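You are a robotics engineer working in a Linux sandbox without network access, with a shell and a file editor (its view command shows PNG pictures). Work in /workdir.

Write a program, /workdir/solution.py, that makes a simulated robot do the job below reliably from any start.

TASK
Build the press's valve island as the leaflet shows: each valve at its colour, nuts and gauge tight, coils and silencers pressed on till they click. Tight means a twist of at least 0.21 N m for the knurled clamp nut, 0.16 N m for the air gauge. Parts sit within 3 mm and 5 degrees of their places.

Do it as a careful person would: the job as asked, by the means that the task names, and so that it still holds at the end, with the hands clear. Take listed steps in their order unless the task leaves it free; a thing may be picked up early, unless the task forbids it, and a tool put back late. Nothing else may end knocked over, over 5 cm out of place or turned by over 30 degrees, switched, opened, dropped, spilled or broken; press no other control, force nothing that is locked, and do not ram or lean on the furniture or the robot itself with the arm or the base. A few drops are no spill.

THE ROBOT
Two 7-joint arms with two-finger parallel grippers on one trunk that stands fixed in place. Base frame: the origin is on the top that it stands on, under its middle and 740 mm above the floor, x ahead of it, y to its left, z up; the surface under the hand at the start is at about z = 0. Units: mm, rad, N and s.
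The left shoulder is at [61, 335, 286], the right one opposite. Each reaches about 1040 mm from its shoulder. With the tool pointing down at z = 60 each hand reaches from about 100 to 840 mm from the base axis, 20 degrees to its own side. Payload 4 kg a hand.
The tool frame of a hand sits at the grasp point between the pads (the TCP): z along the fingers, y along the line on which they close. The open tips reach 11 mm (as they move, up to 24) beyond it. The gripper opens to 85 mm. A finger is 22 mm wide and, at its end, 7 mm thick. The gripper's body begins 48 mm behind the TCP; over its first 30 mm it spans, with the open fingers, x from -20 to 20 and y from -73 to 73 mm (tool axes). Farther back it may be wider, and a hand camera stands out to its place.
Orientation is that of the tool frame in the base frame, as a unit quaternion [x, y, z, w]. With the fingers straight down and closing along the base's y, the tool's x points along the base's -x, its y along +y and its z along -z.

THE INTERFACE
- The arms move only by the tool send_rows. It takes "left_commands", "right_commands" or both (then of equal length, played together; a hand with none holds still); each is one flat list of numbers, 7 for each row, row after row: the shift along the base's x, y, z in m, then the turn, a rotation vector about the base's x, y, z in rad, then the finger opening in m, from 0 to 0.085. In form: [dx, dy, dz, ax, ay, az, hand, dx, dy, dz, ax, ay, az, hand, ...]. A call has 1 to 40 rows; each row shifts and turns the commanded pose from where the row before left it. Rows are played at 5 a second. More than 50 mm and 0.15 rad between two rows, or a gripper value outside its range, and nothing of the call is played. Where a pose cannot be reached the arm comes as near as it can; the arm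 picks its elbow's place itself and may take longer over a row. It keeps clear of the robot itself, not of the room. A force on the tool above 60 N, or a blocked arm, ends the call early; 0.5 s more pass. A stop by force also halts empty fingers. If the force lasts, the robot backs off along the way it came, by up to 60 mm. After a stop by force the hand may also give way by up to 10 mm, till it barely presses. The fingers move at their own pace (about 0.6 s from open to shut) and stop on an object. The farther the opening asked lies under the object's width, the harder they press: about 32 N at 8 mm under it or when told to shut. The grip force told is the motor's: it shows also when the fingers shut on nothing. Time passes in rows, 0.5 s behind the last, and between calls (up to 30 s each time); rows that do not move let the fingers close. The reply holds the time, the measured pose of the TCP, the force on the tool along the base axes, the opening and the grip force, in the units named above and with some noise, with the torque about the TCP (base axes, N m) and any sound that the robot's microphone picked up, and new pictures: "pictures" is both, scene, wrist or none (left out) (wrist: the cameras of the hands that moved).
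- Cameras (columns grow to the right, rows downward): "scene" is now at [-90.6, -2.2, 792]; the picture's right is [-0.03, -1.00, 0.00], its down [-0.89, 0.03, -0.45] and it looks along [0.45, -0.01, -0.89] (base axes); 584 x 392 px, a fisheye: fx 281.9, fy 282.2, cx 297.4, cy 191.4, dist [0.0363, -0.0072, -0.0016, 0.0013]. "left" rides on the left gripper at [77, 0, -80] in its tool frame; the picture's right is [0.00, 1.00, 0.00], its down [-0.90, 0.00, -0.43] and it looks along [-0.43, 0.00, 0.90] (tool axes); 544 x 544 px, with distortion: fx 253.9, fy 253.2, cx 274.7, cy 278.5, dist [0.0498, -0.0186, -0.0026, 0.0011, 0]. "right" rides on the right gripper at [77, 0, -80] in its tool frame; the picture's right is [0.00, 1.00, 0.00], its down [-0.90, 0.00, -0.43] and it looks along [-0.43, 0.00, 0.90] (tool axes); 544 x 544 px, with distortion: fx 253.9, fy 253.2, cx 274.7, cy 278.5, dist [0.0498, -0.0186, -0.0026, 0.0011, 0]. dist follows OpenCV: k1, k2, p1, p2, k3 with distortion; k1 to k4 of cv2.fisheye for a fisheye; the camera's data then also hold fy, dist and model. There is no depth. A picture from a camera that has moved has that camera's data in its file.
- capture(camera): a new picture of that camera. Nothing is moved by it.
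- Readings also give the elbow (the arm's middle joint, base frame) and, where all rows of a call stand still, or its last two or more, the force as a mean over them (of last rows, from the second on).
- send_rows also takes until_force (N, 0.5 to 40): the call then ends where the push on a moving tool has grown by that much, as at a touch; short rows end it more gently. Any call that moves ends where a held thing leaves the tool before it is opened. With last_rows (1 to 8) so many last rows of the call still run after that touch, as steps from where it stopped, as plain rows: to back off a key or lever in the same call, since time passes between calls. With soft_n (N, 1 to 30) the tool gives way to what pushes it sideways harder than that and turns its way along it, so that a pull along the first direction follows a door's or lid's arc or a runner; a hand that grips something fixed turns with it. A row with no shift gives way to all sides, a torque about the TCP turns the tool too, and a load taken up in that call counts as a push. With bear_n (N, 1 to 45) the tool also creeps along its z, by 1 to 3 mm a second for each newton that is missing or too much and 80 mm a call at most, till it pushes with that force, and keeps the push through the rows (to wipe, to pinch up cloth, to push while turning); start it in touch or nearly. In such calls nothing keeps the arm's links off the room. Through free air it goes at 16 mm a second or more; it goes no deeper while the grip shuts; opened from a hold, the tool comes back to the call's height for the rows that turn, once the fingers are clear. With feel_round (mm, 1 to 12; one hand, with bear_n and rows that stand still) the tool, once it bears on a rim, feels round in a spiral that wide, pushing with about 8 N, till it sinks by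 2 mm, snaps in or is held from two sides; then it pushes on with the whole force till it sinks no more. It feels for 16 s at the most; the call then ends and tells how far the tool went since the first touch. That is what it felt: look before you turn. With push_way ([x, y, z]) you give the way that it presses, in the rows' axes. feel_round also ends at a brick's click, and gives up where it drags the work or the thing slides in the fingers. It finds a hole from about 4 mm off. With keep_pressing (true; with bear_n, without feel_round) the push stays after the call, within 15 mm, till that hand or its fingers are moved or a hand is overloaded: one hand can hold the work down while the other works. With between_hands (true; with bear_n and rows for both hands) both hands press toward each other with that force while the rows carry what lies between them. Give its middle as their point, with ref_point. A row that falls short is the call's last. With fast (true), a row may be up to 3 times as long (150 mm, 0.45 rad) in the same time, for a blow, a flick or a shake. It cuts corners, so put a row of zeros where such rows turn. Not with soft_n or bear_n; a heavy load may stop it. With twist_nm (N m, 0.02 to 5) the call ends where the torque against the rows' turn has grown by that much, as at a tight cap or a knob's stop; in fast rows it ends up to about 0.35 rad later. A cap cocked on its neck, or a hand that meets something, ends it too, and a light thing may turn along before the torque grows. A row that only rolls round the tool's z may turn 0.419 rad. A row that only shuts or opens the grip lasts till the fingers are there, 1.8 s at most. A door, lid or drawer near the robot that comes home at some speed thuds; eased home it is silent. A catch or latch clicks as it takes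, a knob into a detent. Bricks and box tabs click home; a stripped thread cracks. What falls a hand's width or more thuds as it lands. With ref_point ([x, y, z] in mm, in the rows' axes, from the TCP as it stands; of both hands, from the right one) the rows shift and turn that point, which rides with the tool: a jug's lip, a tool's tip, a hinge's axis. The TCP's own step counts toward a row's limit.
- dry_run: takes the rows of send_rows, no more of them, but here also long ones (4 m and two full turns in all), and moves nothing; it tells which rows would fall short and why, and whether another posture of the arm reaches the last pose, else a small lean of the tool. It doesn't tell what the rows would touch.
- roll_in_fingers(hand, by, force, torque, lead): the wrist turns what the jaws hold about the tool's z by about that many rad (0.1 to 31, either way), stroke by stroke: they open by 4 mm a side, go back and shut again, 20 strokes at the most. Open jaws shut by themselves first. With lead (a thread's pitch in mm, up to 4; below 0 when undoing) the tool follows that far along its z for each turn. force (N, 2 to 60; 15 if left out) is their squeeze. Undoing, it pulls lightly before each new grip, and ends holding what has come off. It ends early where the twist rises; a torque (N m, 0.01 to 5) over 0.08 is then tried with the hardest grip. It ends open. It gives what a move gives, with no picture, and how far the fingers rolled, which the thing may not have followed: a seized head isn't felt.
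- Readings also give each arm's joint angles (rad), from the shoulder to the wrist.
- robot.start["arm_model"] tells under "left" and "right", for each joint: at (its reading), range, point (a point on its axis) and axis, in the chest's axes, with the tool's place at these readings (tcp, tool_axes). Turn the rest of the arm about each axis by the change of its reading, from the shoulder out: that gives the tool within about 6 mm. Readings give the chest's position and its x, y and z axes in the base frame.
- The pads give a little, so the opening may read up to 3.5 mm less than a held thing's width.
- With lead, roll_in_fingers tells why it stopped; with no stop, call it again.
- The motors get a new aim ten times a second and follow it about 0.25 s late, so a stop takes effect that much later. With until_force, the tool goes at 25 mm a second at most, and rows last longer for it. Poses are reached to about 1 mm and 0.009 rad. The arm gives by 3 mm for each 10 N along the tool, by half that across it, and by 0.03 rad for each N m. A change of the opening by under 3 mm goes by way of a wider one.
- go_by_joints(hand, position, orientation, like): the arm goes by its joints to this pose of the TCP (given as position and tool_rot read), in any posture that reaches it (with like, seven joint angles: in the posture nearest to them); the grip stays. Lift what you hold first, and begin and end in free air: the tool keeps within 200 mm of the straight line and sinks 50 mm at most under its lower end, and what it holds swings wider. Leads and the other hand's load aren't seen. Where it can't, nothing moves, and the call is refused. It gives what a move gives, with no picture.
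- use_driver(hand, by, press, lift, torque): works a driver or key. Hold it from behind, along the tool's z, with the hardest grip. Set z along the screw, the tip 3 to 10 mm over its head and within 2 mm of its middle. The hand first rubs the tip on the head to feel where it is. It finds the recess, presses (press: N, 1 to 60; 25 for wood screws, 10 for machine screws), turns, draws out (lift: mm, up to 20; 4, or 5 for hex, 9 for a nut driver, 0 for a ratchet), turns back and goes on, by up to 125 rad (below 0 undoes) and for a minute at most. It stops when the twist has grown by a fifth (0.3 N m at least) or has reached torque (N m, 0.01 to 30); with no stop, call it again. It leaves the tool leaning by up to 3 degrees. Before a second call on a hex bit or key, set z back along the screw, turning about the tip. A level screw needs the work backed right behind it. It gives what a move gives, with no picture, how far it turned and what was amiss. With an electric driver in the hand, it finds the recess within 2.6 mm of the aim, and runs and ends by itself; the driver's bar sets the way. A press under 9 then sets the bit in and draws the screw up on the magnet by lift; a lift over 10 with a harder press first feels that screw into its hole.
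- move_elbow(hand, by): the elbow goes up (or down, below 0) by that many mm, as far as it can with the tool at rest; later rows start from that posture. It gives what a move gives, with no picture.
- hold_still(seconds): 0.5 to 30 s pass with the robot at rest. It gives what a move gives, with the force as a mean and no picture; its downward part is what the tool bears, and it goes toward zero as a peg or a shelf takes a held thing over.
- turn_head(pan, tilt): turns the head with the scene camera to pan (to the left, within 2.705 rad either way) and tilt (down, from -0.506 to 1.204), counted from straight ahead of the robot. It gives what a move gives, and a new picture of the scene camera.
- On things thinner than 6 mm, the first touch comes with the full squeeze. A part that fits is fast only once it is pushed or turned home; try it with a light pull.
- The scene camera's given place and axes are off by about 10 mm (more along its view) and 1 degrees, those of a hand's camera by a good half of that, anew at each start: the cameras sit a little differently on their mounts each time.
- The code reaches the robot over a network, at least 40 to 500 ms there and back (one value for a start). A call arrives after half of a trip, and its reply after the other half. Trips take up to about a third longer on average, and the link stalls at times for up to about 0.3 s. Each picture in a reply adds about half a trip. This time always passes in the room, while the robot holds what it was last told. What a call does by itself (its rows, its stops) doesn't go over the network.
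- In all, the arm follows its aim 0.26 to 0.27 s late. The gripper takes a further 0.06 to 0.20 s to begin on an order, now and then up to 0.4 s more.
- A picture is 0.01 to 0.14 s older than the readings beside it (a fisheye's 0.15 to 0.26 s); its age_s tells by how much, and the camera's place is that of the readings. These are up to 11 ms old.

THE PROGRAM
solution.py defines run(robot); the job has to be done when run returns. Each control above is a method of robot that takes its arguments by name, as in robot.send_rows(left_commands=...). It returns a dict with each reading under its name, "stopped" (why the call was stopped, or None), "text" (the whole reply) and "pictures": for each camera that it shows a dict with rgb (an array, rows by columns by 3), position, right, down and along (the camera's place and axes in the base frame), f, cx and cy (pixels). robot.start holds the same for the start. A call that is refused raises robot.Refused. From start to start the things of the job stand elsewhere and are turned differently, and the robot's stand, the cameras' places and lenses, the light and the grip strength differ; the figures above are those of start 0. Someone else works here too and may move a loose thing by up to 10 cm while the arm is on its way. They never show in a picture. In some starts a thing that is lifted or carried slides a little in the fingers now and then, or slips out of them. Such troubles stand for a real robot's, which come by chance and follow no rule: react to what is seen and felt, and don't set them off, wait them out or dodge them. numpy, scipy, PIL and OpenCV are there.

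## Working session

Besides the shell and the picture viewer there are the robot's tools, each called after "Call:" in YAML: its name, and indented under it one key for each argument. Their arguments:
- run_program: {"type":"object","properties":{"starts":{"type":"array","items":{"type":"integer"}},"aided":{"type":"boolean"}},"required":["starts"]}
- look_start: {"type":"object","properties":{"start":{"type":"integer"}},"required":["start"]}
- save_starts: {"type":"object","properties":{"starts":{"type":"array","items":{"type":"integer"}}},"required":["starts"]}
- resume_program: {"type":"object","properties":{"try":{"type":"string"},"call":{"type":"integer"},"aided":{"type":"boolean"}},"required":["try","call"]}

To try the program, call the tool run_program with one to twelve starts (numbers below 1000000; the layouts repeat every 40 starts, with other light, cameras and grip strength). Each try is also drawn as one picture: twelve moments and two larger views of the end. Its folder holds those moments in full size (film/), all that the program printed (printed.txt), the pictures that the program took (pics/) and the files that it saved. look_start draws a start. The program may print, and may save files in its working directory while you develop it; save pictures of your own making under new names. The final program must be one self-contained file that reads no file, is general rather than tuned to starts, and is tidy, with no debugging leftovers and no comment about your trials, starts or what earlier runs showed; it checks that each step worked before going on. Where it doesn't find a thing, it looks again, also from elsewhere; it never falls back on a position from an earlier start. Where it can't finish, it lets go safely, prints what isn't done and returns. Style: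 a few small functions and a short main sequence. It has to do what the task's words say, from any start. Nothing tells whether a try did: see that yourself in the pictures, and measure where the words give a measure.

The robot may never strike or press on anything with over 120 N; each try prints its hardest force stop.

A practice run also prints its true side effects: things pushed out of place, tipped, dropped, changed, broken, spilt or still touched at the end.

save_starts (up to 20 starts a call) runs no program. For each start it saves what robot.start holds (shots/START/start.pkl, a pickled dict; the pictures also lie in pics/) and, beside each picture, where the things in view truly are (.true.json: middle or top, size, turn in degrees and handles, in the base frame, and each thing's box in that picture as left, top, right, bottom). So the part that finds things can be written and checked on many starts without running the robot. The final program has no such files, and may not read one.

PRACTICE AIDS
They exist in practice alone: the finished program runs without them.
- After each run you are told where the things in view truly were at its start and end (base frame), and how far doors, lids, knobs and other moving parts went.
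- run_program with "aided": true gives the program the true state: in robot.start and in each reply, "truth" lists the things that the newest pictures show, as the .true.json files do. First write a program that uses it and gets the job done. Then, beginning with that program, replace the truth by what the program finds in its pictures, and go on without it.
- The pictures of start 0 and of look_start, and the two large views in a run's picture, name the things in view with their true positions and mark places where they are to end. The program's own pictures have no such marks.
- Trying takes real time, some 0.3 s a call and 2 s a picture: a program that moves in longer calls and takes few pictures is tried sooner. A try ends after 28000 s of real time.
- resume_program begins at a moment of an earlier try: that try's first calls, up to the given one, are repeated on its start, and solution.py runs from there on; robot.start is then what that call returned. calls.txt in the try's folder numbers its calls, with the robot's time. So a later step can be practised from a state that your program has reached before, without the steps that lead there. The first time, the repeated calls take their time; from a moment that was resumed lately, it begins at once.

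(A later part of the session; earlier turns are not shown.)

```bash
cd /workdir && cat src/d_models.py src/e_see.py
```

```text
# ---------------------------------------------------------------- shapes of the things

YELLOW, RED, GREEN, BLUE, BLACK, WHITE, PALE, HOLE, GREY, SHINY, ANY = range(11)


@dataclass(eq=False)
class Solid:
    """A convex piece of one colour: a lower and an upper outline."""
    low: np.ndarray
    high: np.ndarray
    colour: int = GREY

    def __post_init__(self):
        self.corners = np.r_[self.low, self.high]
        self.middle = self.corners.mean(0)

    def skin(self, spacing):
        """Points all over the surface."""
        def between(a, b):
            return np.linspace(a, b, int(norm(a - b, axis=-1).max() / spacing) + 2).reshape(-1, 3)
        low, high = (between(r, np.roll(r, 1, 0)) for r in (self.low, self.high))
        points = np.r_[between(low, high), between(low, low.mean(0) + 0 * low), between(high, high.mean(0) + 0 * high)]
        return points[np.unique(np.round((points - self.middle) / spacing * 1.2), axis=0, return_index=True)[1]]


def prism(outline, z0, z1, colour, at):
    low, high = (np.c_[outline + at, np.full(len(outline), z)] for z in (z0, z1))
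    return Solid(low, high, colour)


def box(x, y, z0, z1, colour=GREY, at=(0, 0)):
    return prism(np.array([(-x, -y), (x, -y), (x, y), (-x, y)]) / 2, z0, z1, colour, at)


def rod(diameter, z0, z1, colour=GREY, at=(0, 0)):
    angles = np.arange(24) * pi / 12
    return prism(np.c_[np.cos(angles), np.sin(angles)] * diameter / 2, z0, z1, colour, at)


def spots(diameter, z, places, colour=HOLE):
    return [rod(diameter, z, z, colour, at) for at in places]


def fingertip(gap):
    """How far the fingertips reach beyond the TCP at this opening."""
    return np.sqrt(57.15 ** 2 - (gap / 2 - 4.9) ** 2) - 32


def finger_solids(gap):
    """The gripper as its own camera sees it, in the tool's frame."""
    tip, solids = fingertip(gap), [box(44, 76, -100, -52)]
    for side in (-1, 1):
        y = side * gap / 2
        solids += [box(24, 15, tip - 39, tip + 1, at=(0, y + side * 7)),
                   Solid(box(40, 72, -90, -90, at=(0, side * 40)).low,
                         box(36, 36, tip - 39, tip - 39, at=(0, y + side * 17)).low)]
    return solids


PLAY = 10.0


@cache
def hand_skin(width):
    """Points on the fingers, swept from this width to PLAY more, and points on the rest of the hand."""
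    tip, wide = fingertip(width), width + PLAY
    fingers = [box(22, PLAY / 2 + thick, tip - to, tip - since, at=(0, side * (width / 2 + PLAY / 4 + thick / 2)))
               for side in (-1, 1) for thick, since, to in ((7.5, 0, 6), (13, 6, 40))]
    body = [box(32, wide + 60, tip - 58, tip - 42), box(34, 132, -92, tip - 58), box(92, 76, -160, -85, at=(-9, 0)),
            box(96, 84, -175, -82, at=(48, 0)), rod(92, -340, -160)]
    return np.concatenate([s.skin(5) for s in fingers]), np.concatenate([s.skin(17) for s in body])


@dataclass(eq=False)
class Hold:
    """A way to pinch a thing: along which of its axes, at what height and over what width.

    The fingertips go at most deepest beyond a point that lies short of the thing's axis."""
    axis: str
    height: float
    width: float
    deepest: float = 12
    short: float = 0

    def __post_init__(self):
        closing = {"x": turned("z", pi / 2), "y": np.eye(4), "z": turned("x", pi / 2)}[self.axis]
        pads = [(0, depth) for depth in (12, 9, 6, 4, 3) if depth <= self.deepest] + [(-6, 5), (6, 5)]
        aside, depth, face, lean, flip = np.array([(*pad, *angles) for pad in pads for angles in product(
            np.arange(4) * pi / 2, radians(np.arange(-60, 61, 15)), (0, pi))]).T
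        tips = np.c_[aside - 11 * np.sin(lean), 0 * aside, 11 * abs(np.sin(lean)) - depth + self.short]
        self.grasps = (pose((0, 0, self.height)) @ closing @ turned("y", face) @ pose(tips) @ turned("y", lean)
                       @ DOWN @ turned("z", flip) @ pose((0, 0, -fingertip(self.width))))
        self.costs = 4 / depth + abs(aside) / 6 + abs(lean) / 2
        self.straight = (aside == 0) & (face == 0) & (abs(lean) < 0.01)


@dataclass(eq=False)
class Kind:
    """A sort of thing. Its frame: z up from its foot.

    tilts: how it can rest (degrees about x and y); toppling: tilts from which it falls onto its foot; folds: how
    often it looks the same in a full turn; even: it is the same upside down."""
    name: str
    solids: list
    tilts: tuple = ((0, 0),)
    folds: int = 1
    holds: tuple = ()
    stride: float = 15
    even: bool = False
    toppling: tuple = ()

    def __post_init__(self):
        self.corners = np.concatenate([s.corners for s in self.solids])
        self.colours = np.array([ANY] + [s.colour for s in self.solids])
        self.middle = (self.corners.min(0) + self.corners.max(0)) / 2
        self.half = self.corners.max(0) - self.middle
        self.radius = norm(self.corners - self.middle, axis=1).max()
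        self.ways = np.array([self.rested(pose(turn=radians((*tilt, 0))) @ pose(-self.middle))
                              for tilt in self.tilts + self.toppling])
        self.twins = turned("z", np.arange(self.folds) * 2 * pi / self.folds)
        if self.even:
            flip = pose(self.middle) @ turned("x", pi) @ pose(-self.middle)
            self.twins = np.r_[self.twins, self.twins @ flip]

    def twin(self, T, like):
        """Of the poses that leave the thing as it is at T, the one that is turned most like the other."""
        return max(T @ self.twins, key=lambda twin: np.sum(twin[:3, :3] * like[:3, :3]))

    def apart(self, a, b):
        """Distance and angle between two poses of the thing."""
        b = self.twin(b, a)
        angle = norm(step(a, b)[3:]) if self.folds < 24 else np.arccos(np.clip(a[:3, 2] @ b[:3, 2], -1, 1))
        return norm(apply(a - b, self.middle)), angle

    def tilt(self, T):
        return np.arccos(np.clip(abs(T[..., 2, 2]) if self.even else T[..., 2, 2], -1, 1))

    def rested(self, T, z=0.0):
        return raised(T, z - apply(T, self.corners)[:, 2].min())

    def rests(self):
        """The ways it can rest on the table, with its middle over the origin."""
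        for way in self.ways[:len(self.tilts)]:
            span = 360 if abs(way[2, 2]) < 0.99 and not self.even else 360 / self.folds
            yield from turned("z", radians(np.arange(0, span, self.stride))) @ way


def valve(name, colour):
    return Kind(name + " valve", [box(21.2, 55.2, 0, 13), box(21.2, 55.2, 13, 28.4, colour), rod(8.4, 28.4, 47.6, GREY, (0, 14))],
                ((0, 0), (0, 90), (0, -90), (90, 0), (-90, 0), (158, 0)), 1, (Hold("y", 19, 56), Hold("x", 19, 22)))


def round_part(name, solids, *holds, tilts=(0, 90, 180)):
    return Kind(name, solids, tuple((0, tilt) for tilt in tilts), 24, holds)


PLATE_HOLES, STUD_HOLES = [(0, y) for y in range(-20, 21, 10)], ((-100, 0), (100, 0))
PLATE = Kind("throttle plate", [box(21.5, 55.5, 0, 12, YELLOW), *spots(5.2, 12.1, PLATE_HOLES),
                                *spots(5.2, -0.1, PLATE_HOLES)],
             ((0, 0), (0, 90), (90, 0)), 2, (Hold("y", 6, 56), Hold("x", 6, 22), Hold("z", 6, 12)), even=True)
VALVES = {RED: valve("red", RED), GREEN: valve("green", GREEN), BLUE: valve("blue", BLUE),
          YELLOW: valve("yellow", YELLOW)}
BAR = Kind("clamp bar", [box(224, 18, 0, 10, BLACK), *spots(9, 10.1, STUD_HOLES, ANY),
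                         *spots(9, -0.1, STUD_HOLES, ANY)],
           ((0, 0), (90, 0)), 2, (Hold("y", 5, 18), Hold("z", 5, 10, 3, 6)), stride=4, even=True, toppling=((45, 0),))
NUT = round_part("clamp nut", [rod(16, 0, 4.4, YELLOW), rod(27.4, 4.4, 14, YELLOW), *spots(8.6, 14.1, [0]),
                               *spots(8.6, -0.1, [0])], Hold("y", 9, 28, 6), Hold("z", 7, 14))
COIL = round_part("coil", [rod(22, 0, 24, BLACK), rod(10.6, 24.1, 32, SHINY)],
                  Hold("y", 16, 22), Hold("z", 16, 32))
SILENCER = round_part("silencer", [rod(7, 0, 13.5, BLACK), rod(15.5, 13.5, 19.5, BLACK), rod(15.5, 19.5, 46, PALE),
                                   rod(14, 47, 47, WHITE)], Hold("y", 33, 16), Hold("z", 23.5, 47))
GAUGE = round_part("air gauge", [rod(8, 0, 8, YELLOW), rod(15, 8, 15.9, YELLOW), rod(38, 16, 16, GREY),
                                 rod(39, 16, 35, BLACK), rod(36.4, 36.1, 36.1, WHITE)],
                   Hold("y", 27, 40, 6), Hold("z", 18, 36), tilts=(0, 45, 90, 180))
PARTS = [PLATE, *VALVES.values(), BAR, NUT, COIL, SILENCER, GAUGE]

RACK = Kind("rack", [box(37, 180, 0, 17.9), box(37, 180, 18, 18, WHITE)], folds=2, stride=5)
RACK_HOLES = [(SILENCER, (0, 65, 4)), (SILENCER, (0, 15, 4)), (GAUGE, (0, -50, 10))]
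LEAFLET = Kind("leaflet", [box(213 - 0.73 * z, 436, z, z + 15, at=(94.5 + 0.145 * z, 0)) for z in range(0, 270, 15)])
ROBOT = Kind("robot", [rod(104, 0, 150), box(90, 64, 0, 800, at=(-25, 0)),
                       *(rod(96, 0, 700, at=(60, y)) for y in (-330, 330))])
STATIONS, STUDS = (60, 20, -20, -60), ((-14, 100), (-14, -100))
GAUGE_PORT, FITTINGS = (0, 154.7), ((25, -157.7), (-25, -157.7))
MANIFOLD = Kind("manifold", [
    box(112, 420, 0, 6), box(89, 358, 6, TOP, WHITE), box(14, 134, 10, 26, at=(52, 0)), rod(18, TOP, 44, at=GAUGE_PORT),
    *(rod(7, TOP, 96, at=at) for at in STUDS), *(rod(14, TOP, 50, at=at) for at in FITTINGS),
    *(rod(4, TOP, 55, at=at) for at in product((-20, 20), STATIONS))])


@dataclass(eq=False)
class Thing:
    kind: Kind
    T: np.ndarray
    quality: float = 1.0
    gain: float = 0.0
    shown: float = 1.0

    @property
    def merit(self):
        return self.gain * self.quality * (1.1 if self.kind.tilt(self.T) < 0.3 else 1)

    @property
    def middle(self):
        return apply(self.T, self.kind.middle)[0]

    def overlaps(self, other):
        return self.contains(other.middle) or other.contains(self.middle)

    def contains(self, point):
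        margin = (4, 4, 20 if self.kind is RACK else 4)
        return (abs(apply(inv(self.T), point) - self.kind.middle) < self.kind.half + margin).all()


# ---------------------------------------------------------------- recognising things

BENCH = ((-370, -670), (470, 670))
GRAIN = 1.75


def paint(canvas, solids, T, view, project=None):
    """Fills each solid's outline with its number, the far ones first."""
    eye = (inv(T) @ view.T)[2, 3]
    for number, solid in sorted(enumerate(solids, 1), key=lambda s: -abs(s[1].middle[2] - eye)):
        pixels = (project or view.project)(apply(T, solid.corners))
        cv2.fillConvexPoly(canvas, cv2.convexHull(np.int32(16 * np.clip(pixels, -3e4, 3e4))), number, shift=4)
    return canvas


def silhouette(view, solids, T, margin):
    canvas = paint(np.zeros(view.grey.shape, np.uint8), solids, T, view)
    return cv2.dilate(canvas, np.ones((2 * margin + 1,) * 2)) > 0


def on_bench(manifold, points, margin=0):
    local = apply(inv(manifold), points)[..., :2]
    return ((local > np.add(BENCH[0], margin)) & (local < np.subtract(BENCH[1], margin))).all(-1)


def bare_table(view, free):
    """The colour that the empty table would have at each pixel."""
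    small, free = view.rgb[2::4, 2::4].clip(1), free[2::4, 2::4]
    table = np.median(small[free] if free.sum() > 200 else small, axis=0 if free.sum() > 200 else (0, 1)) + 0 * small
    for sigma in (14, 9, 6):
        ratio = np.log(small / table)
        alike = np.float32(free & (abs(ratio.mean(2)) < 0.22) & (np.ptp(ratio, axis=2) < 0.12))[..., None]
        sums = cv2.GaussianBlur(np.dstack([small * alike, alike]), (0, 0), sigma)
        table = (sums[..., :3] + 0.02 * table) / (sums[..., 3:] + 0.02)
    return cv2.resize(table, view.grey.shape[::-1])


def filled(image, radius):
    """The image without its dark spots up to this radius; dark strips stay."""
    lines = [cv2.line(np.zeros((2 * radius + 1,) * 2, np.uint8), np.int32(radius - end), np.int32(radius + end), 1)
             for end in np.round(radius * turned("z", np.arange(8) * pi / 8)[:, :2, 0])]
    return np.min([cv2.morphologyEx(image, cv2.MORPH_CLOSE, line) for line in lines], axis=0).clip(0.05)


def read_colours(view, manifold, fixtures):
    """Adds to a view how much each pixel looks like each colour (-1 to 1), judged against the table's grey."""
    pixels = grid(*map(np.arange, view.grey.shape))[..., ::-1]
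    view.hidden = np.zeros(view.grey.shape, bool)
    if view.hand is not None:
        view.hidden = silhouette(view, finger_solids(view.gap), view.hand, 2)
    view.free = on_bench(manifold, view.ground(pixels)) & ~view.hidden
    for thing in fixtures:
        view.free &= ~silhouette(view, thing.kind.solids, thing.T, 2)
    view.tone = view.rgb / bare_table(view, view.free)
    r, g, b = np.moveaxis(cv2.GaussianBlur(view.tone, (0, 0), 0.6), 2, 0)

    def excess(more, less):
        return (more - less) / (more + less + 0.25)

    hues = np.dstack([np.minimum(excess(g, b) - 0.15, excess(r, b) - 0.2), excess(r, 1.4 * np.maximum(g, b)) - 0.1,
                      excess(g, np.maximum(r, b)) - 0.13, excess(b, np.maximum(r, g)) - 0.13]) / 0.08
    hues[..., RED] = np.minimum(hues[..., RED], -hues[..., YELLOW])
    plain, level = -hues.max(2), (r + g + b) / 3
    greys = np.dstack([(0.68 - level) / 0.14, (level - 1.17) / 0.17, (level - 1.03).clip(-0.05) / 0.25, 0 * level])
    greys = np.minimum(greys, plain[..., None])
    glaring = np.minimum((0.92 * g - b) / (0.08 * g + 1e-3), (250 - view.rgb[..., 2]) / 15).clip(0)
    hues[..., YELLOW] = np.where(view.rgb[..., :2].min(2) > 245, np.maximum(hues[..., YELLOW], glaring), hues[..., YELLOW])
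    holes = (0.82 - level / filled(level, int(7 * view.K[0, 0] / view.T[2, 3]))) / 0.12
    hues[..., YELLOW] = np.minimum(hues[..., YELLOW], -holes)
    view.colours = np.dstack([hues, greys[..., :3], holes, greys[..., [3, 2]], 0 * level]).clip(-1, 1)
    view.colours[view.hidden] = 0
    return view


def in_shade(view):
    """For looking at what is right under the hand, where white is no brighter than the table."""
    plain = -view.colours[..., :BLACK].max(2, keepdims=True) / 2
    view.colours[..., [WHITE, PALE]] = np.maximum(view.colours[..., [WHITE, PALE]], plain)
    return view


def outline(view, kind, T):
    """Points on the edges that the thing would show, their outward directions, and the colours in and outside."""
    labels = paint(np.zeros(view.grey.shape, np.uint8), kind.solids, T, view)
    found = []
    for number, solid in enumerate(kind.solids, 1):
        corners = view.project(apply(T, solid.corners))
        ring = cv2.convexHull(np.float32(corners), returnPoints=False)[:, 0]
        ring = np.r_[ring, ring[0]]
        sides = np.diff(corners[ring], axis=0)
        run = np.r_[0, np.cumsum(norm(sides, axis=1))]
        at = np.arange(0.5, run[-1], max(2, run[-1] / 200))
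        points = np.stack([np.interp(at, run, c) for c in solid.corners[ring].T], 1)
        normals = sides[np.searchsorted(run, at) - 1] @ [[0, -1], [1, 0]]
        found.append(np.c_[points, normals / norm(normals, axis=1, keepdims=True), np.full(len(at), number)])
    found = np.concatenate(found)
    pixels = view.project(apply(T, found[:, :3]))
    framed = ((pixels > 4) & (pixels < np.subtract(labels.shape[::-1], 5))).all(1)
    found, pixels = found[framed], pixels[framed]
    inner, outer = (tuple(np.int32(np.round(pixels + d * found[:, 3:5])).T[::-1]) for d in (-0.7, 1.8))
    colours = kind.colours[np.c_[labels[inner], labels[outer]]]
    telling = (labels[inner] == found[:, 5]) & (colours[:, 0] != colours[:, 1])
    keep = telling & ~view.hidden[outer] & ~view.hidden[inner]
    return found[keep, :3], found[keep, 3:5], colours[keep], keep.sum() / max(telling.sum() + (~framed).sum(), 1)


def edge_strength(view, pixels, normals, colours, offsets):
    """Along each normal, how clearly an edge between the two colours lies at each offset (0 to 1)."""
    def across(image, half):
        return (lookup(image, pixels[:, None] + normals[:, None] * (offsets[:, None] + half))
                - lookup(image, pixels[:, None] + normals[:, None] * (offsets[:, None] - half)))

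    slope = norm(across(view.tone, 0.7), axis=2)
    peak = cv2.dilate(slope, np.ones((1, 7))) + 1e-6
    change = np.take_along_axis(across(view.colours, 1.6), colours[:, None], 2)
    fitting = (change[..., 1] - change[..., 0]).clip(0, 1)
    return (slope / peak) ** 4 * peak ** 2 / (peak ** 2 + 0.15 ** 2) * (0.3 + 0.7 * fitting)


def refine(view, kind, start, freedom, frame, reach):
    """Moves a pose till the thing's edges lie on the picture's.

    freedom: how far it may be off (mm, rad), along and about the frame's axes."""
    if kind.folds == 24:
        freedom = freedom * np.r_[1, 1, 1, 1 - (start[:3, 2] @ frame[:3, :3]) ** 2]
    offsets = np.arange(-reach - 2, reach + 2.1, 0.5)
    x = np.zeros(6)

    def moved(x):
        return frame @ pose(x[..., :3] * freedom[:3], x[..., 3:] * freedom[3:]) @ inv(frame) @ start

    for spread in np.geomspace(0.7 * reach, 0.9, 4):
        points, normals, colours, _ = outline(view, kind, moved(x))
        if len(points) < 8:
            break
        pixels = view.project(apply(moved(x), points))
        slopes = ((view.project(apply(moved(x + 0.01 * np.eye(6)), points)) - pixels) * normals).sum(2).T / 0.01
        strength, change = edge_strength(view, pixels, normals, colours, offsets) ** 2, np.zeros(6)
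        for _ in range(6):
            pull = strength * np.exp(-0.5 * ((offsets - (slopes @ change)[:, None]) / spread) ** 2)
            total = pull.sum(1) + 1e-9
            weighted = slopes.T * total / (total + 0.3) / spread ** 2
            change = np.linalg.solve(weighted @ slopes + np.eye(6), weighted @ (pull @ offsets / total) - x)
        x += change
    return moved(x)


def judge(view, kind, T):
    """The thing at this pose, with how well the picture agrees (0 to 1) and how much of it that explains (mm2)."""
    points, normals, colours, shown = outline(view, kind, T)
    coloured = (colours.min(1) < GREY) & (colours != SHINY).all(1)
    if coloured.sum() < 8:
        return Thing(kind, T, 0.0, shown=0.0)
    edges = edge_strength(view, view.project(apply(T, points)), normals, colours, np.arange(-2.5, 2.6, 0.5))
    edges = np.minimum(edges[:, 3:8].max(1) / 0.35, 1)
    labels = paint(np.zeros(view.grey.shape, np.uint8), kind.solids, T, view)
    rows, columns = np.nonzero((labels > 0) & ~view.hidden)
    expected = kind.colours[labels[rows, columns]]
    agree = view.colours[rows, columns, expected]
    mm = norm(apply(T, kind.middle)[0] - view.T[:3, 3]) / view.K[0, 0]
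    gain = agree.sum() * mm ** 2 + 8 * mm * (2 * edges - 1).sum()
    quality = edges[coloured].mean() * np.clip(0.5 + agree.sum() / max((expected < GREY).sum(), 1), 0, 1)
    return Thing(kind, T, quality, gain, shown)


def examine(view, kind, T, freedom, frame=None, reach=4.0):
    frame = pose(apply(T, kind.middle)[0]) if frame is None else frame
    return judge(view, kind, refine(view, kind, T, freedom, frame, reach))


ON_TABLE = np.array([6, 6, 0, 0, 0, 0.3])


class Plan:
    """A view's colours laid out on a level plane, as if seen from above."""

    def __init__(self, view, mask, z=0.0):
        self.view, self.mask, self.z, self.reach = view, mask, z, 1.05 * view.T[2, 3]
        self.corner = view.T[:2, 3] - self.reach
        points = level_grid(*(c + np.arange(0, 2 * self.reach, GRAIN) for c in self.corner), z)
        self.colours = view.sample(view.colours, points) * self.covers(points)[..., None]

    def covers(self, points):
        pixels = self.view.project(points)
        framed = ((pixels > 1) & (pixels < np.subtract(self.mask.shape[::-1], 2))).all(-1)
        near = norm(points[..., :2] - self.view.T[:2, 3], axis=-1) < self.reach
        return framed & near & (lookup(np.uint8(self.mask), pixels) > 0)

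    def shows(self, thing):
        return thing.shown > 0.7 and self.covers(thing.middle[None, None]).all()

    def project(self, points):
        eye = self.view.T[:3, 3]
        flat = eye + (points - eye) * (eye[2] - self.z) / np.maximum(eye[2] - points[:, 2:], 20)
        return (flat[:, :2] - self.corner)[:, ::-1] / GRAIN

    def patches(self, colours):
        """Colour, middle and length of each patch of these colours, the largest first."""
        found = []
        for colour in colours:
            mask = np.uint8(cv2.GaussianBlur(self.colours[..., colour], (0, 0), 1.0) > 0.25)
            _, _, stats, middles = cv2.connectedComponentsWithStats(mask)
            for (*_, width, height, area), middle in zip(stats[1:], middles[1:]):
                if 50 < area * GRAIN ** 2 < 14000:
                    found.append((area, colour, self.corner + middle[::-1] * GRAIN, GRAIN * np.hypot(width, height)))
        return [patch[1:] for patch in sorted(found, key=lambda patch: -patch[0])]

    def slide(self, kind, T, reach):
        """Score and pose of the thing where, shifted by up to reach, it covers its colours best."""
        pixels = self.project(apply(T, kind.corners))
        low, margin = np.int32(pixels.min(0)), int(reach / GRAIN)
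        size = np.minimum(np.int32(pixels.max(0)) + 2 - low, 250)
        shape = paint(np.zeros(size[::-1], np.uint8), kind.solids, T, self.view, lambda p: self.project(p) - low)
        shift = np.float32([[1, 0, margin - low[0]], [0, 1, margin - low[1]]])
        used = np.unique(kind.colours)[:-1]
        window = cv2.warpAffine(self.colours, shift, size + 2 * margin, flags=cv2.INTER_NEAREST)[..., used]
        scores = cv2.matchTemplate(window, np.float32(kind.colours[shape][..., None] == used), cv2.TM_CCORR)
        best = np.unravel_index(scores.argmax(), scores.shape)
        return scores.max(), pose((*(np.array(best) - margin) * GRAIN, 0)) @ T

    def explain(self, kinds, at, length):
        """The thing that best explains the patch at this place."""
        guesses = []
        for kind in kinds:
            for rest in kind.rests():
                T = pose((*at, self.z)) @ rest
                T[:2, 3] += at - self.corner - self.project(apply(T, kind.middle))[0, ::-1] * GRAIN
                score, T = self.slide(kind, T, min(12 + abs(length / 2 - kind.radius), 70))
                guesses.append((score * (1.3 if kind.tilt(T) < 0.3 else 1), T, kind))
        tried = []
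        for score, T, kind in sorted(guesses, key=lambda guess: -guess[0]):
            if score <= 0 or len(tried) == 8:
                break
            if not any(k is kind and kind.apart(other, T)[1] < radians(50) for k, other in tried):
                tried.append((kind, T))
        things = [examine(self.view, kind, T, ON_TABLE) for kind, T in tried]
        return max(things, key=lambda thing: thing.merit, default=None)

    def erase(self, thing):
        shape = paint(np.zeros(self.colours.shape[:2], np.uint8), thing.kind.solids, thing.T, self.view, self.project)
        taken = cv2.dilate(shape, np.ones((5, 5))) > 0
        self.colours[taken] = np.minimum(self.colours[taken], 0)

    def things(self, kinds):
        """All things of these kinds that the plan shows."""
        found, tried, colours = [], [], {c for kind in kinds for c in kind.colours if c < PALE}
        while True:
            patches = [(colour, at, length) for colour, at, length in self.patches(colours)
                       if not any(colour == c and norm(at - p) < 5 for c, p in tried)]
            if not patches or len(tried) > 60:
                return found
            colour, at, length = patches[0]
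            tried.append((colour, at))
            thing = self.explain([k for k in kinds if colour in k.colours and length > 0.4 * k.radius], at, length)
            if thing and thing.quality > 0.55 and thing.gain > 0:
                found += [thing] if self.shows(thing) else []
                self.erase(thing)


def in_rack(view, rack):
    """The parts that stand in the rack's holes."""
    around, options = level_grid(np.arange(-14, 15), np.arange(-14, 15), 0), []
    for T in rack.T @ RACK.twins:
        score, parts = 0, []
        for kind, foot in RACK_HOLES:
            patch = view.sample(view.grey, apply(T, around + (*foot[:2], 18)))
            empty = best_match(patch, norm(around[2:-2, 2:-2], axis=-1).clip(3.5, 5.5))[0]
            part = examine(view, kind, T @ pose(foot), ON_TABLE / 8)
            score += 1 if empty > 0.8 else part.quality
            if empty <= 0.8 and part.quality > (0.65 if kind is GAUGE else 0.35):
                parts.append(part)
        options.append((score, parts))
    return max(options, key=lambda option: option[0])[1]
```

```bash
cd /workdir && cat src/f_arm.py src/g_bench.py
```

```text
# ---------------------------------------------------------------- the arms

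UPPER_ARM, FOREARM, HAND = 421.0, 314.0, 309.0
MAST = np.array([-25.0, 0])
CRUISE = 125.0


class Arm:
    def __init__(self, robot, name):
        self.robot, self.name, self.side = robot, name, 1 if name == "left" else -1
        self.shoulder = np.array([60, 330 * self.side, 286.0])
        self.parking = pose((176, 650 * self.side, 340), (0, 0, self.side * 2.8)) @ DOWN
        self.mount, self.opening, self.width, self.held = np.zeros(6), 85.0, 75.0, None
        self.note(robot.start)
        self.goal = self.T

    def note(self, reply):
        self.gap, self.stopped = reply[self.name + "_finger_gap"], reply["stopped"] or ""
        self.T = pose(reply[self.name + "_position"], Rotation.from_quat(reply[self.name + "_tool_rot"]).as_rotvec())
        self.clicked = bool(re.search("heard.*(snap|click)", reply["text"]))

    def call(self, control, **arguments):
        try:
            reply = getattr(self.robot, control)(**arguments)
        except self.robot.Refused as refusal:
            raise Blocked(f"the robot refused: {refusal}") from None
        self.note(reply)
        if self.held and self.gap < self.width - 5:
            self.held = None
            raise Lost("it slipped out of the fingers", self.T[:3, 3])
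        return reply

    def send(self, steps, **options):
        rows = np.c_[np.array(steps) * [1e-3, 1e-3, 1e-3, 1, 1, 1], np.full(len(steps), self.opening / 1000)]
        return self.call("send_rows", **{self.name + "_commands": rows.ravel().tolist()}, **options)

    def stay(self, rows=2, **options):
        return self.send(np.zeros((rows, 6)), **options)

    def set_fingers(self, opening):
        if opening != self.opening:
            self.opening = opening
            self.stay(3)

    def open(self, width):
        """Opens the fingers enough for a thing of this width."""
        self.held, self.width = None, width
        self.set_fingers(width + PLAY)

    def grip(self, thing):
        """Closes the fingers on a thing, whose pose is given in the tool's frame."""
        self.set_fingers(max(self.width - 10, 0))
        if abs(self.gap - self.width) > 3.5:
            raise Blocked("the fingers did not close on it")
        self.held = thing

    def rise(self):
        if not self.held:
            self.open(self.width)
        goal = hovering(self.T, self.skin())
        if goal[2, 3] > self.T[2, 3] + 5 and self.shift(goal):
            raise Blocked("the hand is held back")

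    def let_go(self):
        self.open(self.width)
        if lean(self.T) > 0.1:
            self.shift(self.T @ pose((0, 0, -15)), 8)
        self.rise()

    def screw(self, axis, lead, torque, depth, spare=0.0):
        """Screws what is between the fingers down by depth (up, if negative), and on by up to spare mm.

        Ends early where it takes the torque, and tells whether it did."""
        self.held, top, sense, gone = None, self.T[2, 3], np.sign(depth + spare), 0.0
        while (angle := (abs(depth + spare) - gone) / lead * 2 * pi) > 1:
            reply = self.call("roll_in_fingers", hand=self.name, by=float(sense * min(angle, 10)), force=15,
                              torque=torque if sense > 0 else 3 * torque, lead=float(sense * lead))
            self.opening, rolled = self.gap, abs(reply["fingers rolled"])
            gone += rolled * lead / (2 * pi)
            if self.stopped or rolled < 0.5:
                return "torque asked for" in self.stopped
            yaw = np.arctan2(-self.T[0, 1], self.T[1, 1])
            self.settle(pose((*axis, top - sense * min(gone, abs(depth))), (0, 0, yaw)) @ DOWN, 1.2, until_force=5)
        return False

    def tug(self):
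        """Pulls lightly on the held thing. Tells whether it is fast."""
        start = self.T
        fast = self.shift(raised(start, 4), 0.5, until_force=4)
        self.shift(start, 1.0)
        return fast

    def look(self):
        picture = self.stay(pictures="wrist")["pictures"][self.name]
        return View(picture, self.T, self.gap, self.mount)

    def shift(self, goal, stride=30.0, **options):
        """Moves in a straight line, so many mm a row. Tells whether a touch ended the move."""
        way = step(self.T, goal)
        rows = int(max(norm(way[:3]) / stride, norm(way[3:]) / 0.12)) + 1
        for done in range(0, rows, 40):
            self.send([way / rows] * min(40, rows - done), **options)
            if "force" in self.stopped or "blocked" in self.stopped:
                return True
        return False

    def settle(self, goal, within=0.7, **options):
        """Moves till the readings agree with the goal."""
        for attempt in range(5):
            miss = norm(step(self.T, goal) * (1, 1, 0.7, 100, 100, 100))
            if miss < within * (1 + attempt / 4):
                return
            if self.shift(goal, **options):
                raise Blocked("the hand met something")
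        if miss > within + 3:
            raise Blocked("the hand does not get there")

    def joints(self, T):
        """Joint angles for these poses with the elbow up (signs of the left arm)."""
        wrist = T[..., :3, 3] - HAND * T[..., :3, 2] - self.shoulder
        span = np.clip(norm(wrist, axis=-1), 120, UPPER_ARM + FOREARM - 0.1)
        bearing = np.arctan2(wrist[..., 1], wrist[..., 0])
        lift = (np.arctan2(norm(wrist[..., :2], axis=-1), wrist[..., 2])
                - np.arccos((UPPER_ARM ** 2 + span ** 2 - FOREARM ** 2) / (2 * UPPER_ARM * span)))
        elbow = np.arccos((span ** 2 - UPPER_ARM ** 2 - FOREARM ** 2) / (2 * UPPER_ARM * FOREARM))
        R = turned("y", -lift - elbow) @ turned("z", -bearing) @ T
        way = np.where(R[..., 0, 2] < 0, -1, 1)
        return np.stack([-bearing, lift, 0 * lift, elbow, np.arctan2(way * R[..., 1, 2], way * R[..., 0, 2]),
                         way * np.arccos(R[..., 2, 2].clip(-1, 1)),
                         np.arctan2(-way * R[..., 2, 1], way * R[..., 2, 0])], -1)

    def tool(self, q):
        """The poses that these joint angles give."""
        return (pose(self.shoulder) @ turned("z", -q[..., 0]) @ turned("y", q[..., 1]) @ pose((0, 0, UPPER_ARM))
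                @ turned("y", q[..., 3]) @ pose((0, 0, FOREARM)) @ turned("z", q[..., 4]) @ turned("y", q[..., 5])
                @ turned("z", q[..., 6] + pi) @ pose((0, 0, HAND)))

    def strain(self, low, high):
        """How hard it is to work between these lower and upper poses; infinite where out of reach."""
        both = np.stack([low, high])
        q, wrist = self.joints(both), (both[..., :3, 3] - HAND * both[..., :3, 2] - self.shoulder)[..., :2]
        mast = MAST - self.shoulder[:2]
        passing = norm(wrist * np.clip(wrist @ mast / (wrist ** 2).sum(-1), 0, 1)[..., None] - mast, axis=-1)
        room = np.stack([(2.5 - q[..., 3]) / 0.15, (q[..., 3] - 0.3) / 0.4, (1.99 - abs(q[..., 5])) / 0.2,
                         (2.95 - abs(q[..., 6])) / 0.4, (passing - 80) / 40, (2.6 - abs(q[..., 0])) / 0.3,
                         (0.9 - abs(q - q[::-1]).max(-1)) / 0.3]).min(1)
        return np.where(room.min(0) > 0, ((1 - room.clip(0, 1)) ** 2).sum(0) + 0.3 * abs(q[0, ..., 4]), np.inf)

    def effort(self, T):
        """How far the joints have to turn to reach these poses."""
        return abs(self.joints(T) - self.joints(self.T)).max(-1)

    def swing(self, start, q, halvings=2):
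        """Goes from the first joint angles to the second, in shorter steps where the robot finds no way."""
        T, like = self.tool(q), q * np.resize([self.side, 1], 7)
        try:
            self.call("go_by_joints", hand=self.name, position=T[:3, 3].tolist(), like=like.tolist(),
                      orientation=Rotation.from_matrix(T[:3, :3]).as_quat().tolist())
        except Blocked:
            if not halvings:
                raise
            self.swing(start, (start + q) / 2, halvings - 1)
            self.swing((start + q) / 2, q, halvings - 1)
        if norm(self.T[:3, 3] - T[:3, 3]) > 15:
            raise Blocked("the arm stopped on its way")

    def skin(self):
        """Points on the fingers and what they hold, and points on the rest of the hand."""
        fingers, body = hand_skin(self.width)
        if self.held:
            fingers = np.r_[fingers, *(apply(self.held.T, solid.skin(6)) for solid in self.held.kind.solids)]
        return fingers, body


def lifted(T, skin, height):
    """These poses, raised where needed till the hand's lowest point is at this height."""
    lowest = (np.float32(T[..., 2, :3]) @ np.float32(np.concatenate(skin).T)).min(-1) + T[..., 2, 3]
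    return pose(np.multiply.outer(np.maximum(height - lowest, 0), (0, 0, 1))) @ T


def hovering(T, skin):
    """These poses, raised till they pass over all that stands on the manifold."""
    return lifted(T, skin, CRUISE)


def lean(T):
    return np.arccos(np.clip(-T[..., 2, 2], -1, 1))


def awkwardness(T):
    return np.where(lean(T) < radians(61), lean(T) + 1.5 * lean(T) ** 2, np.inf)


# ---------------------------------------------------------------- what is on the bench, and moving about over it

class Relief:
    """Height maps of the things (1 mm a cell), widened by growing margins."""
    CORNER, SIZE = np.array([-400, -950]), (1400, 1900)

    def __init__(self, things):
        heights, self.maps = np.zeros(self.SIZE, np.int16), []
        for corners in sorted((apply(t.T, s.corners) for t in things for s in t.kind.solids), key=lambda c: max(c[:, 2])):
            cells = cv2.convexHull(np.int32(corners[:, :2] - self.CORNER)[:, ::-1].copy())
            cv2.fillConvexPoly(heights, cells, round(max(corners[:, 2])))
        for margin in range(1, 23):
            heights = cv2.dilate(heights, cv2.getStructuringElement(margin % 2, (3, 3)))
            if margin in (2, 6, 12, 22):
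                self.maps.append(heights)

    def cells(self, points):
        return np.ravel_multi_index(tuple(np.int32(points[..., k] - self.CORNER[k]) for k in (0, 1)), self.SIZE, "clip")

    def crowding(self, T, skin):
        """How near the hand comes to things on its way down to these poses; infinite where it would touch."""
        cost = np.zeros(len(T))
        for points, maps in zip(skin, (self.maps, self.maps[1:])):
            points = apply(np.float32(T), np.float32(points))
            cells, under = self.cells(points), points[..., 2] - 1.4
            for heights, price in zip(maps, (np.inf, 0.8, 0.3)):
                cost = np.maximum(cost, np.where((heights.take(cells) > under).any(-1), price, 0))
        return cost

    def room(self, points):
        """The distance from these points to the nearest thing."""
        return cv2.distanceTransform(np.uint8(self.maps[0] == 0), cv2.DIST_L2, 3).take(self.cells(points))


STANCES = (pose(turn=grid(*[radians([-30, -15, 0, 15, 30])] * 2, (0,))) @ YAWS @ DOWN).reshape(-1, 4, 4)
FOLDING = np.array([0, 1, 0, 1, 1, 1, 0])


class Bench:
    def __init__(self, robot):
        self.robot, self.arms = robot, [Arm(robot, "left"), Arm(robot, "right")]
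        self.arm, self.manifold, self.leaflet, self.rack = self.arms[0], None, None, None
        self.loose, self.fitted, self.shunned = [], [], []
        self.lost, self.trouble, self.searches = None, None, 0

    @contextmanager
    def trying(self):
        """Notes what goes wrong in a step, so that the next try can do better."""
        try:
            yield
        except Failed as why:
            self.trouble = why
            if isinstance(why, Blocked):
                self.shunned.append((self.arm, self.arm.goal))
            if isinstance(why, Lost):
                self.lost = why.near

    @property
    def fixtures(self):
        leaflet = pose(self.manifold[:3, 3]) @ self.leaflet
        return [Thing(MANIFOLD, self.manifold), Thing(LEAFLET, leaflet), Thing(ROBOT, np.eye(4)), *self.fitted]

    def over_manifold(self, point):
        return (abs(apply(inv(self.manifold), point)[0, :2]) < (80, 220)).all()

    def known(self, kind):
        return [thing for thing in self.loose if thing.kind is kind]

    def relief(self, without=None):
        return Relief([thing for thing in [*self.fixtures, *self.loose, self.rack] if thing and thing is not without])

    def rate(self, T, skin, relief):
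        """For each arm, the cost of working at each of these poses; infinite where it cannot."""
        costs, fit = np.full((2, *T.shape[:-2]), np.inf), awkwardness(T) < np.inf
        crowding = relief.crowding(T[fit], skin)
        fit[fit] = crowding < np.inf
        low, high = T[fit], hovering(T[fit], skin)
        for arm, cost in zip(self.arms, costs if len(low) else ()):
            shunned = sum((norm((low - bad)[:, :2, 3], axis=1) < 30) & (norm((low - bad)[:, :3, :3], axis=(1, 2)) < 0.5)
                          for by, bad in self.shunned if by is arm)
            cost[fit] = (crowding[crowding < np.inf] + arm.strain(low, high) + awkwardness(low)
                         + 0.08 * arm.effort(high) + 0.3 * (arm is not self.arm) + 5 * shunned)
        return costs

    def easiest(self, T, skin, relief, arms, extra=0):
        """The one of these arms and the one of these poses that cost least."""
        costs = (self.rate(T, skin, relief) + extra)[[self.arms.index(arm) for arm in arms]]
        if costs.min() == np.inf:
            raise Failed("no hand can get there")
        arm, best = np.unravel_index(costs.argmin(), costs.shape)
        return arms[arm], T[best]

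    def use(self, arm):
        if arm is not self.arm:
            self.travel(self.arm.parking)
            self.arm = arm

    def travel(self, goal):
        """Takes the hand to the goal, folding the arm in on the way where it would touch something."""
        arm, relief = self.arm, self.relief()
        arm.goal = goal
        start, end, tucked = arm.joints(np.array([arm.T, goal, arm.parking]))
        if abs(end - start).max() < 0.2:
            return arm.settle(goal, 1.5)
        for first, last in sorted(product((0, 0.3, 0.6, 1), repeat=2), key=sum):
            stops = [start, start + first * FOLDING * (tucked - start), end + last * FOLDING * (tucked - end), end]
            legs = [(a, b) for a, b in pairwise(stops) if abs(a - b).max() > 1e-6]
            path = raised(arm.tool(np.concatenate([np.linspace(*leg, 40) for leg in legs])), -8)
            crowding = relief.crowding(path, arm.skin())
            if crowding.max() <= max(crowding[0], crowding[-1], 0.3):
                break
        for a, b in legs:
            for leg in pairwise(np.linspace(a, b, int(abs(a - b)[0] / 1.2) + 2)):
                arm.swing(*leg)

    def aim_camera(self, target, distance, ray=(-0.12, 0), side=None, arms=None):
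        """Brings a camera to see the target along this ray (tool axes), if possible from this side of the hand."""
        T, skin = STANCES.copy(), hand_skin(75)
        T[:, :3, 3] = target - T[:, :3, :3] @ (CAMERA + distance * np.array([*ray, 1]))
        extra = 0 if side is None else -2 * T[:, :2, 0] @ side
        arm, T = self.easiest(hovering(T, skin), skin, self.relief(), arms or self.arms, extra)
        self.use(arm)
        arm.open(75)
        self.travel(T)

    def look(self):
        return read_colours(self.arm.look(), self.manifold, self.fixtures)

    def observe(self):
        """Takes a picture and brings the list of loose things up to date. Returns those that it shows."""
        view = self.look()
        plan = Plan(view, view.free)
        if self.rack is None:
            racks = [rack for rack in Plan(view, view.free).things([RACK]) if rack.quality > 0.7 and rack.shown > 0.9]
            self.rack = racks[0] if racks else None
        seen, racked, unseen = [], [], []
        if self.rack:
            plan.erase(self.rack)
            rack = examine(view, RACK, self.rack.T, ON_TABLE / 3)
            self.rack = rack if rack.shown > 0.6 and rack.quality > 0.7 else self.rack
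            racked = [part for part in in_rack(view, self.rack) if plan.shows(part)]
        for old in self.loose:
            new = examine(view, old.kind, old.T, ON_TABLE)
            if not plan.shows(new):
                unseen.append(old)
            elif new.quality > 0.55 and not (self.rack and self.rack.overlaps(new)):
                seen.append(new)
            elif old.quality > 0.4:
                old.quality /= 2
                unseen.append(old)
        for thing in seen + racked:
            if thing in racked or norm((thing.middle - self.arm.T[:3, 3])[:2]) > 60:
                plan.erase(thing)
        seen += [thing for thing in plan.things(PARTS) if not (self.rack and self.rack.overlaps(thing))]
        self.loose = []
        for thing in racked + sorted(seen + unseen, key=lambda thing: -thing.merit):
            if not any(map(thing.overlaps, self.loose)):
                self.loose.append(thing)
        return [thing for thing in self.loose if thing not in unseen]
```

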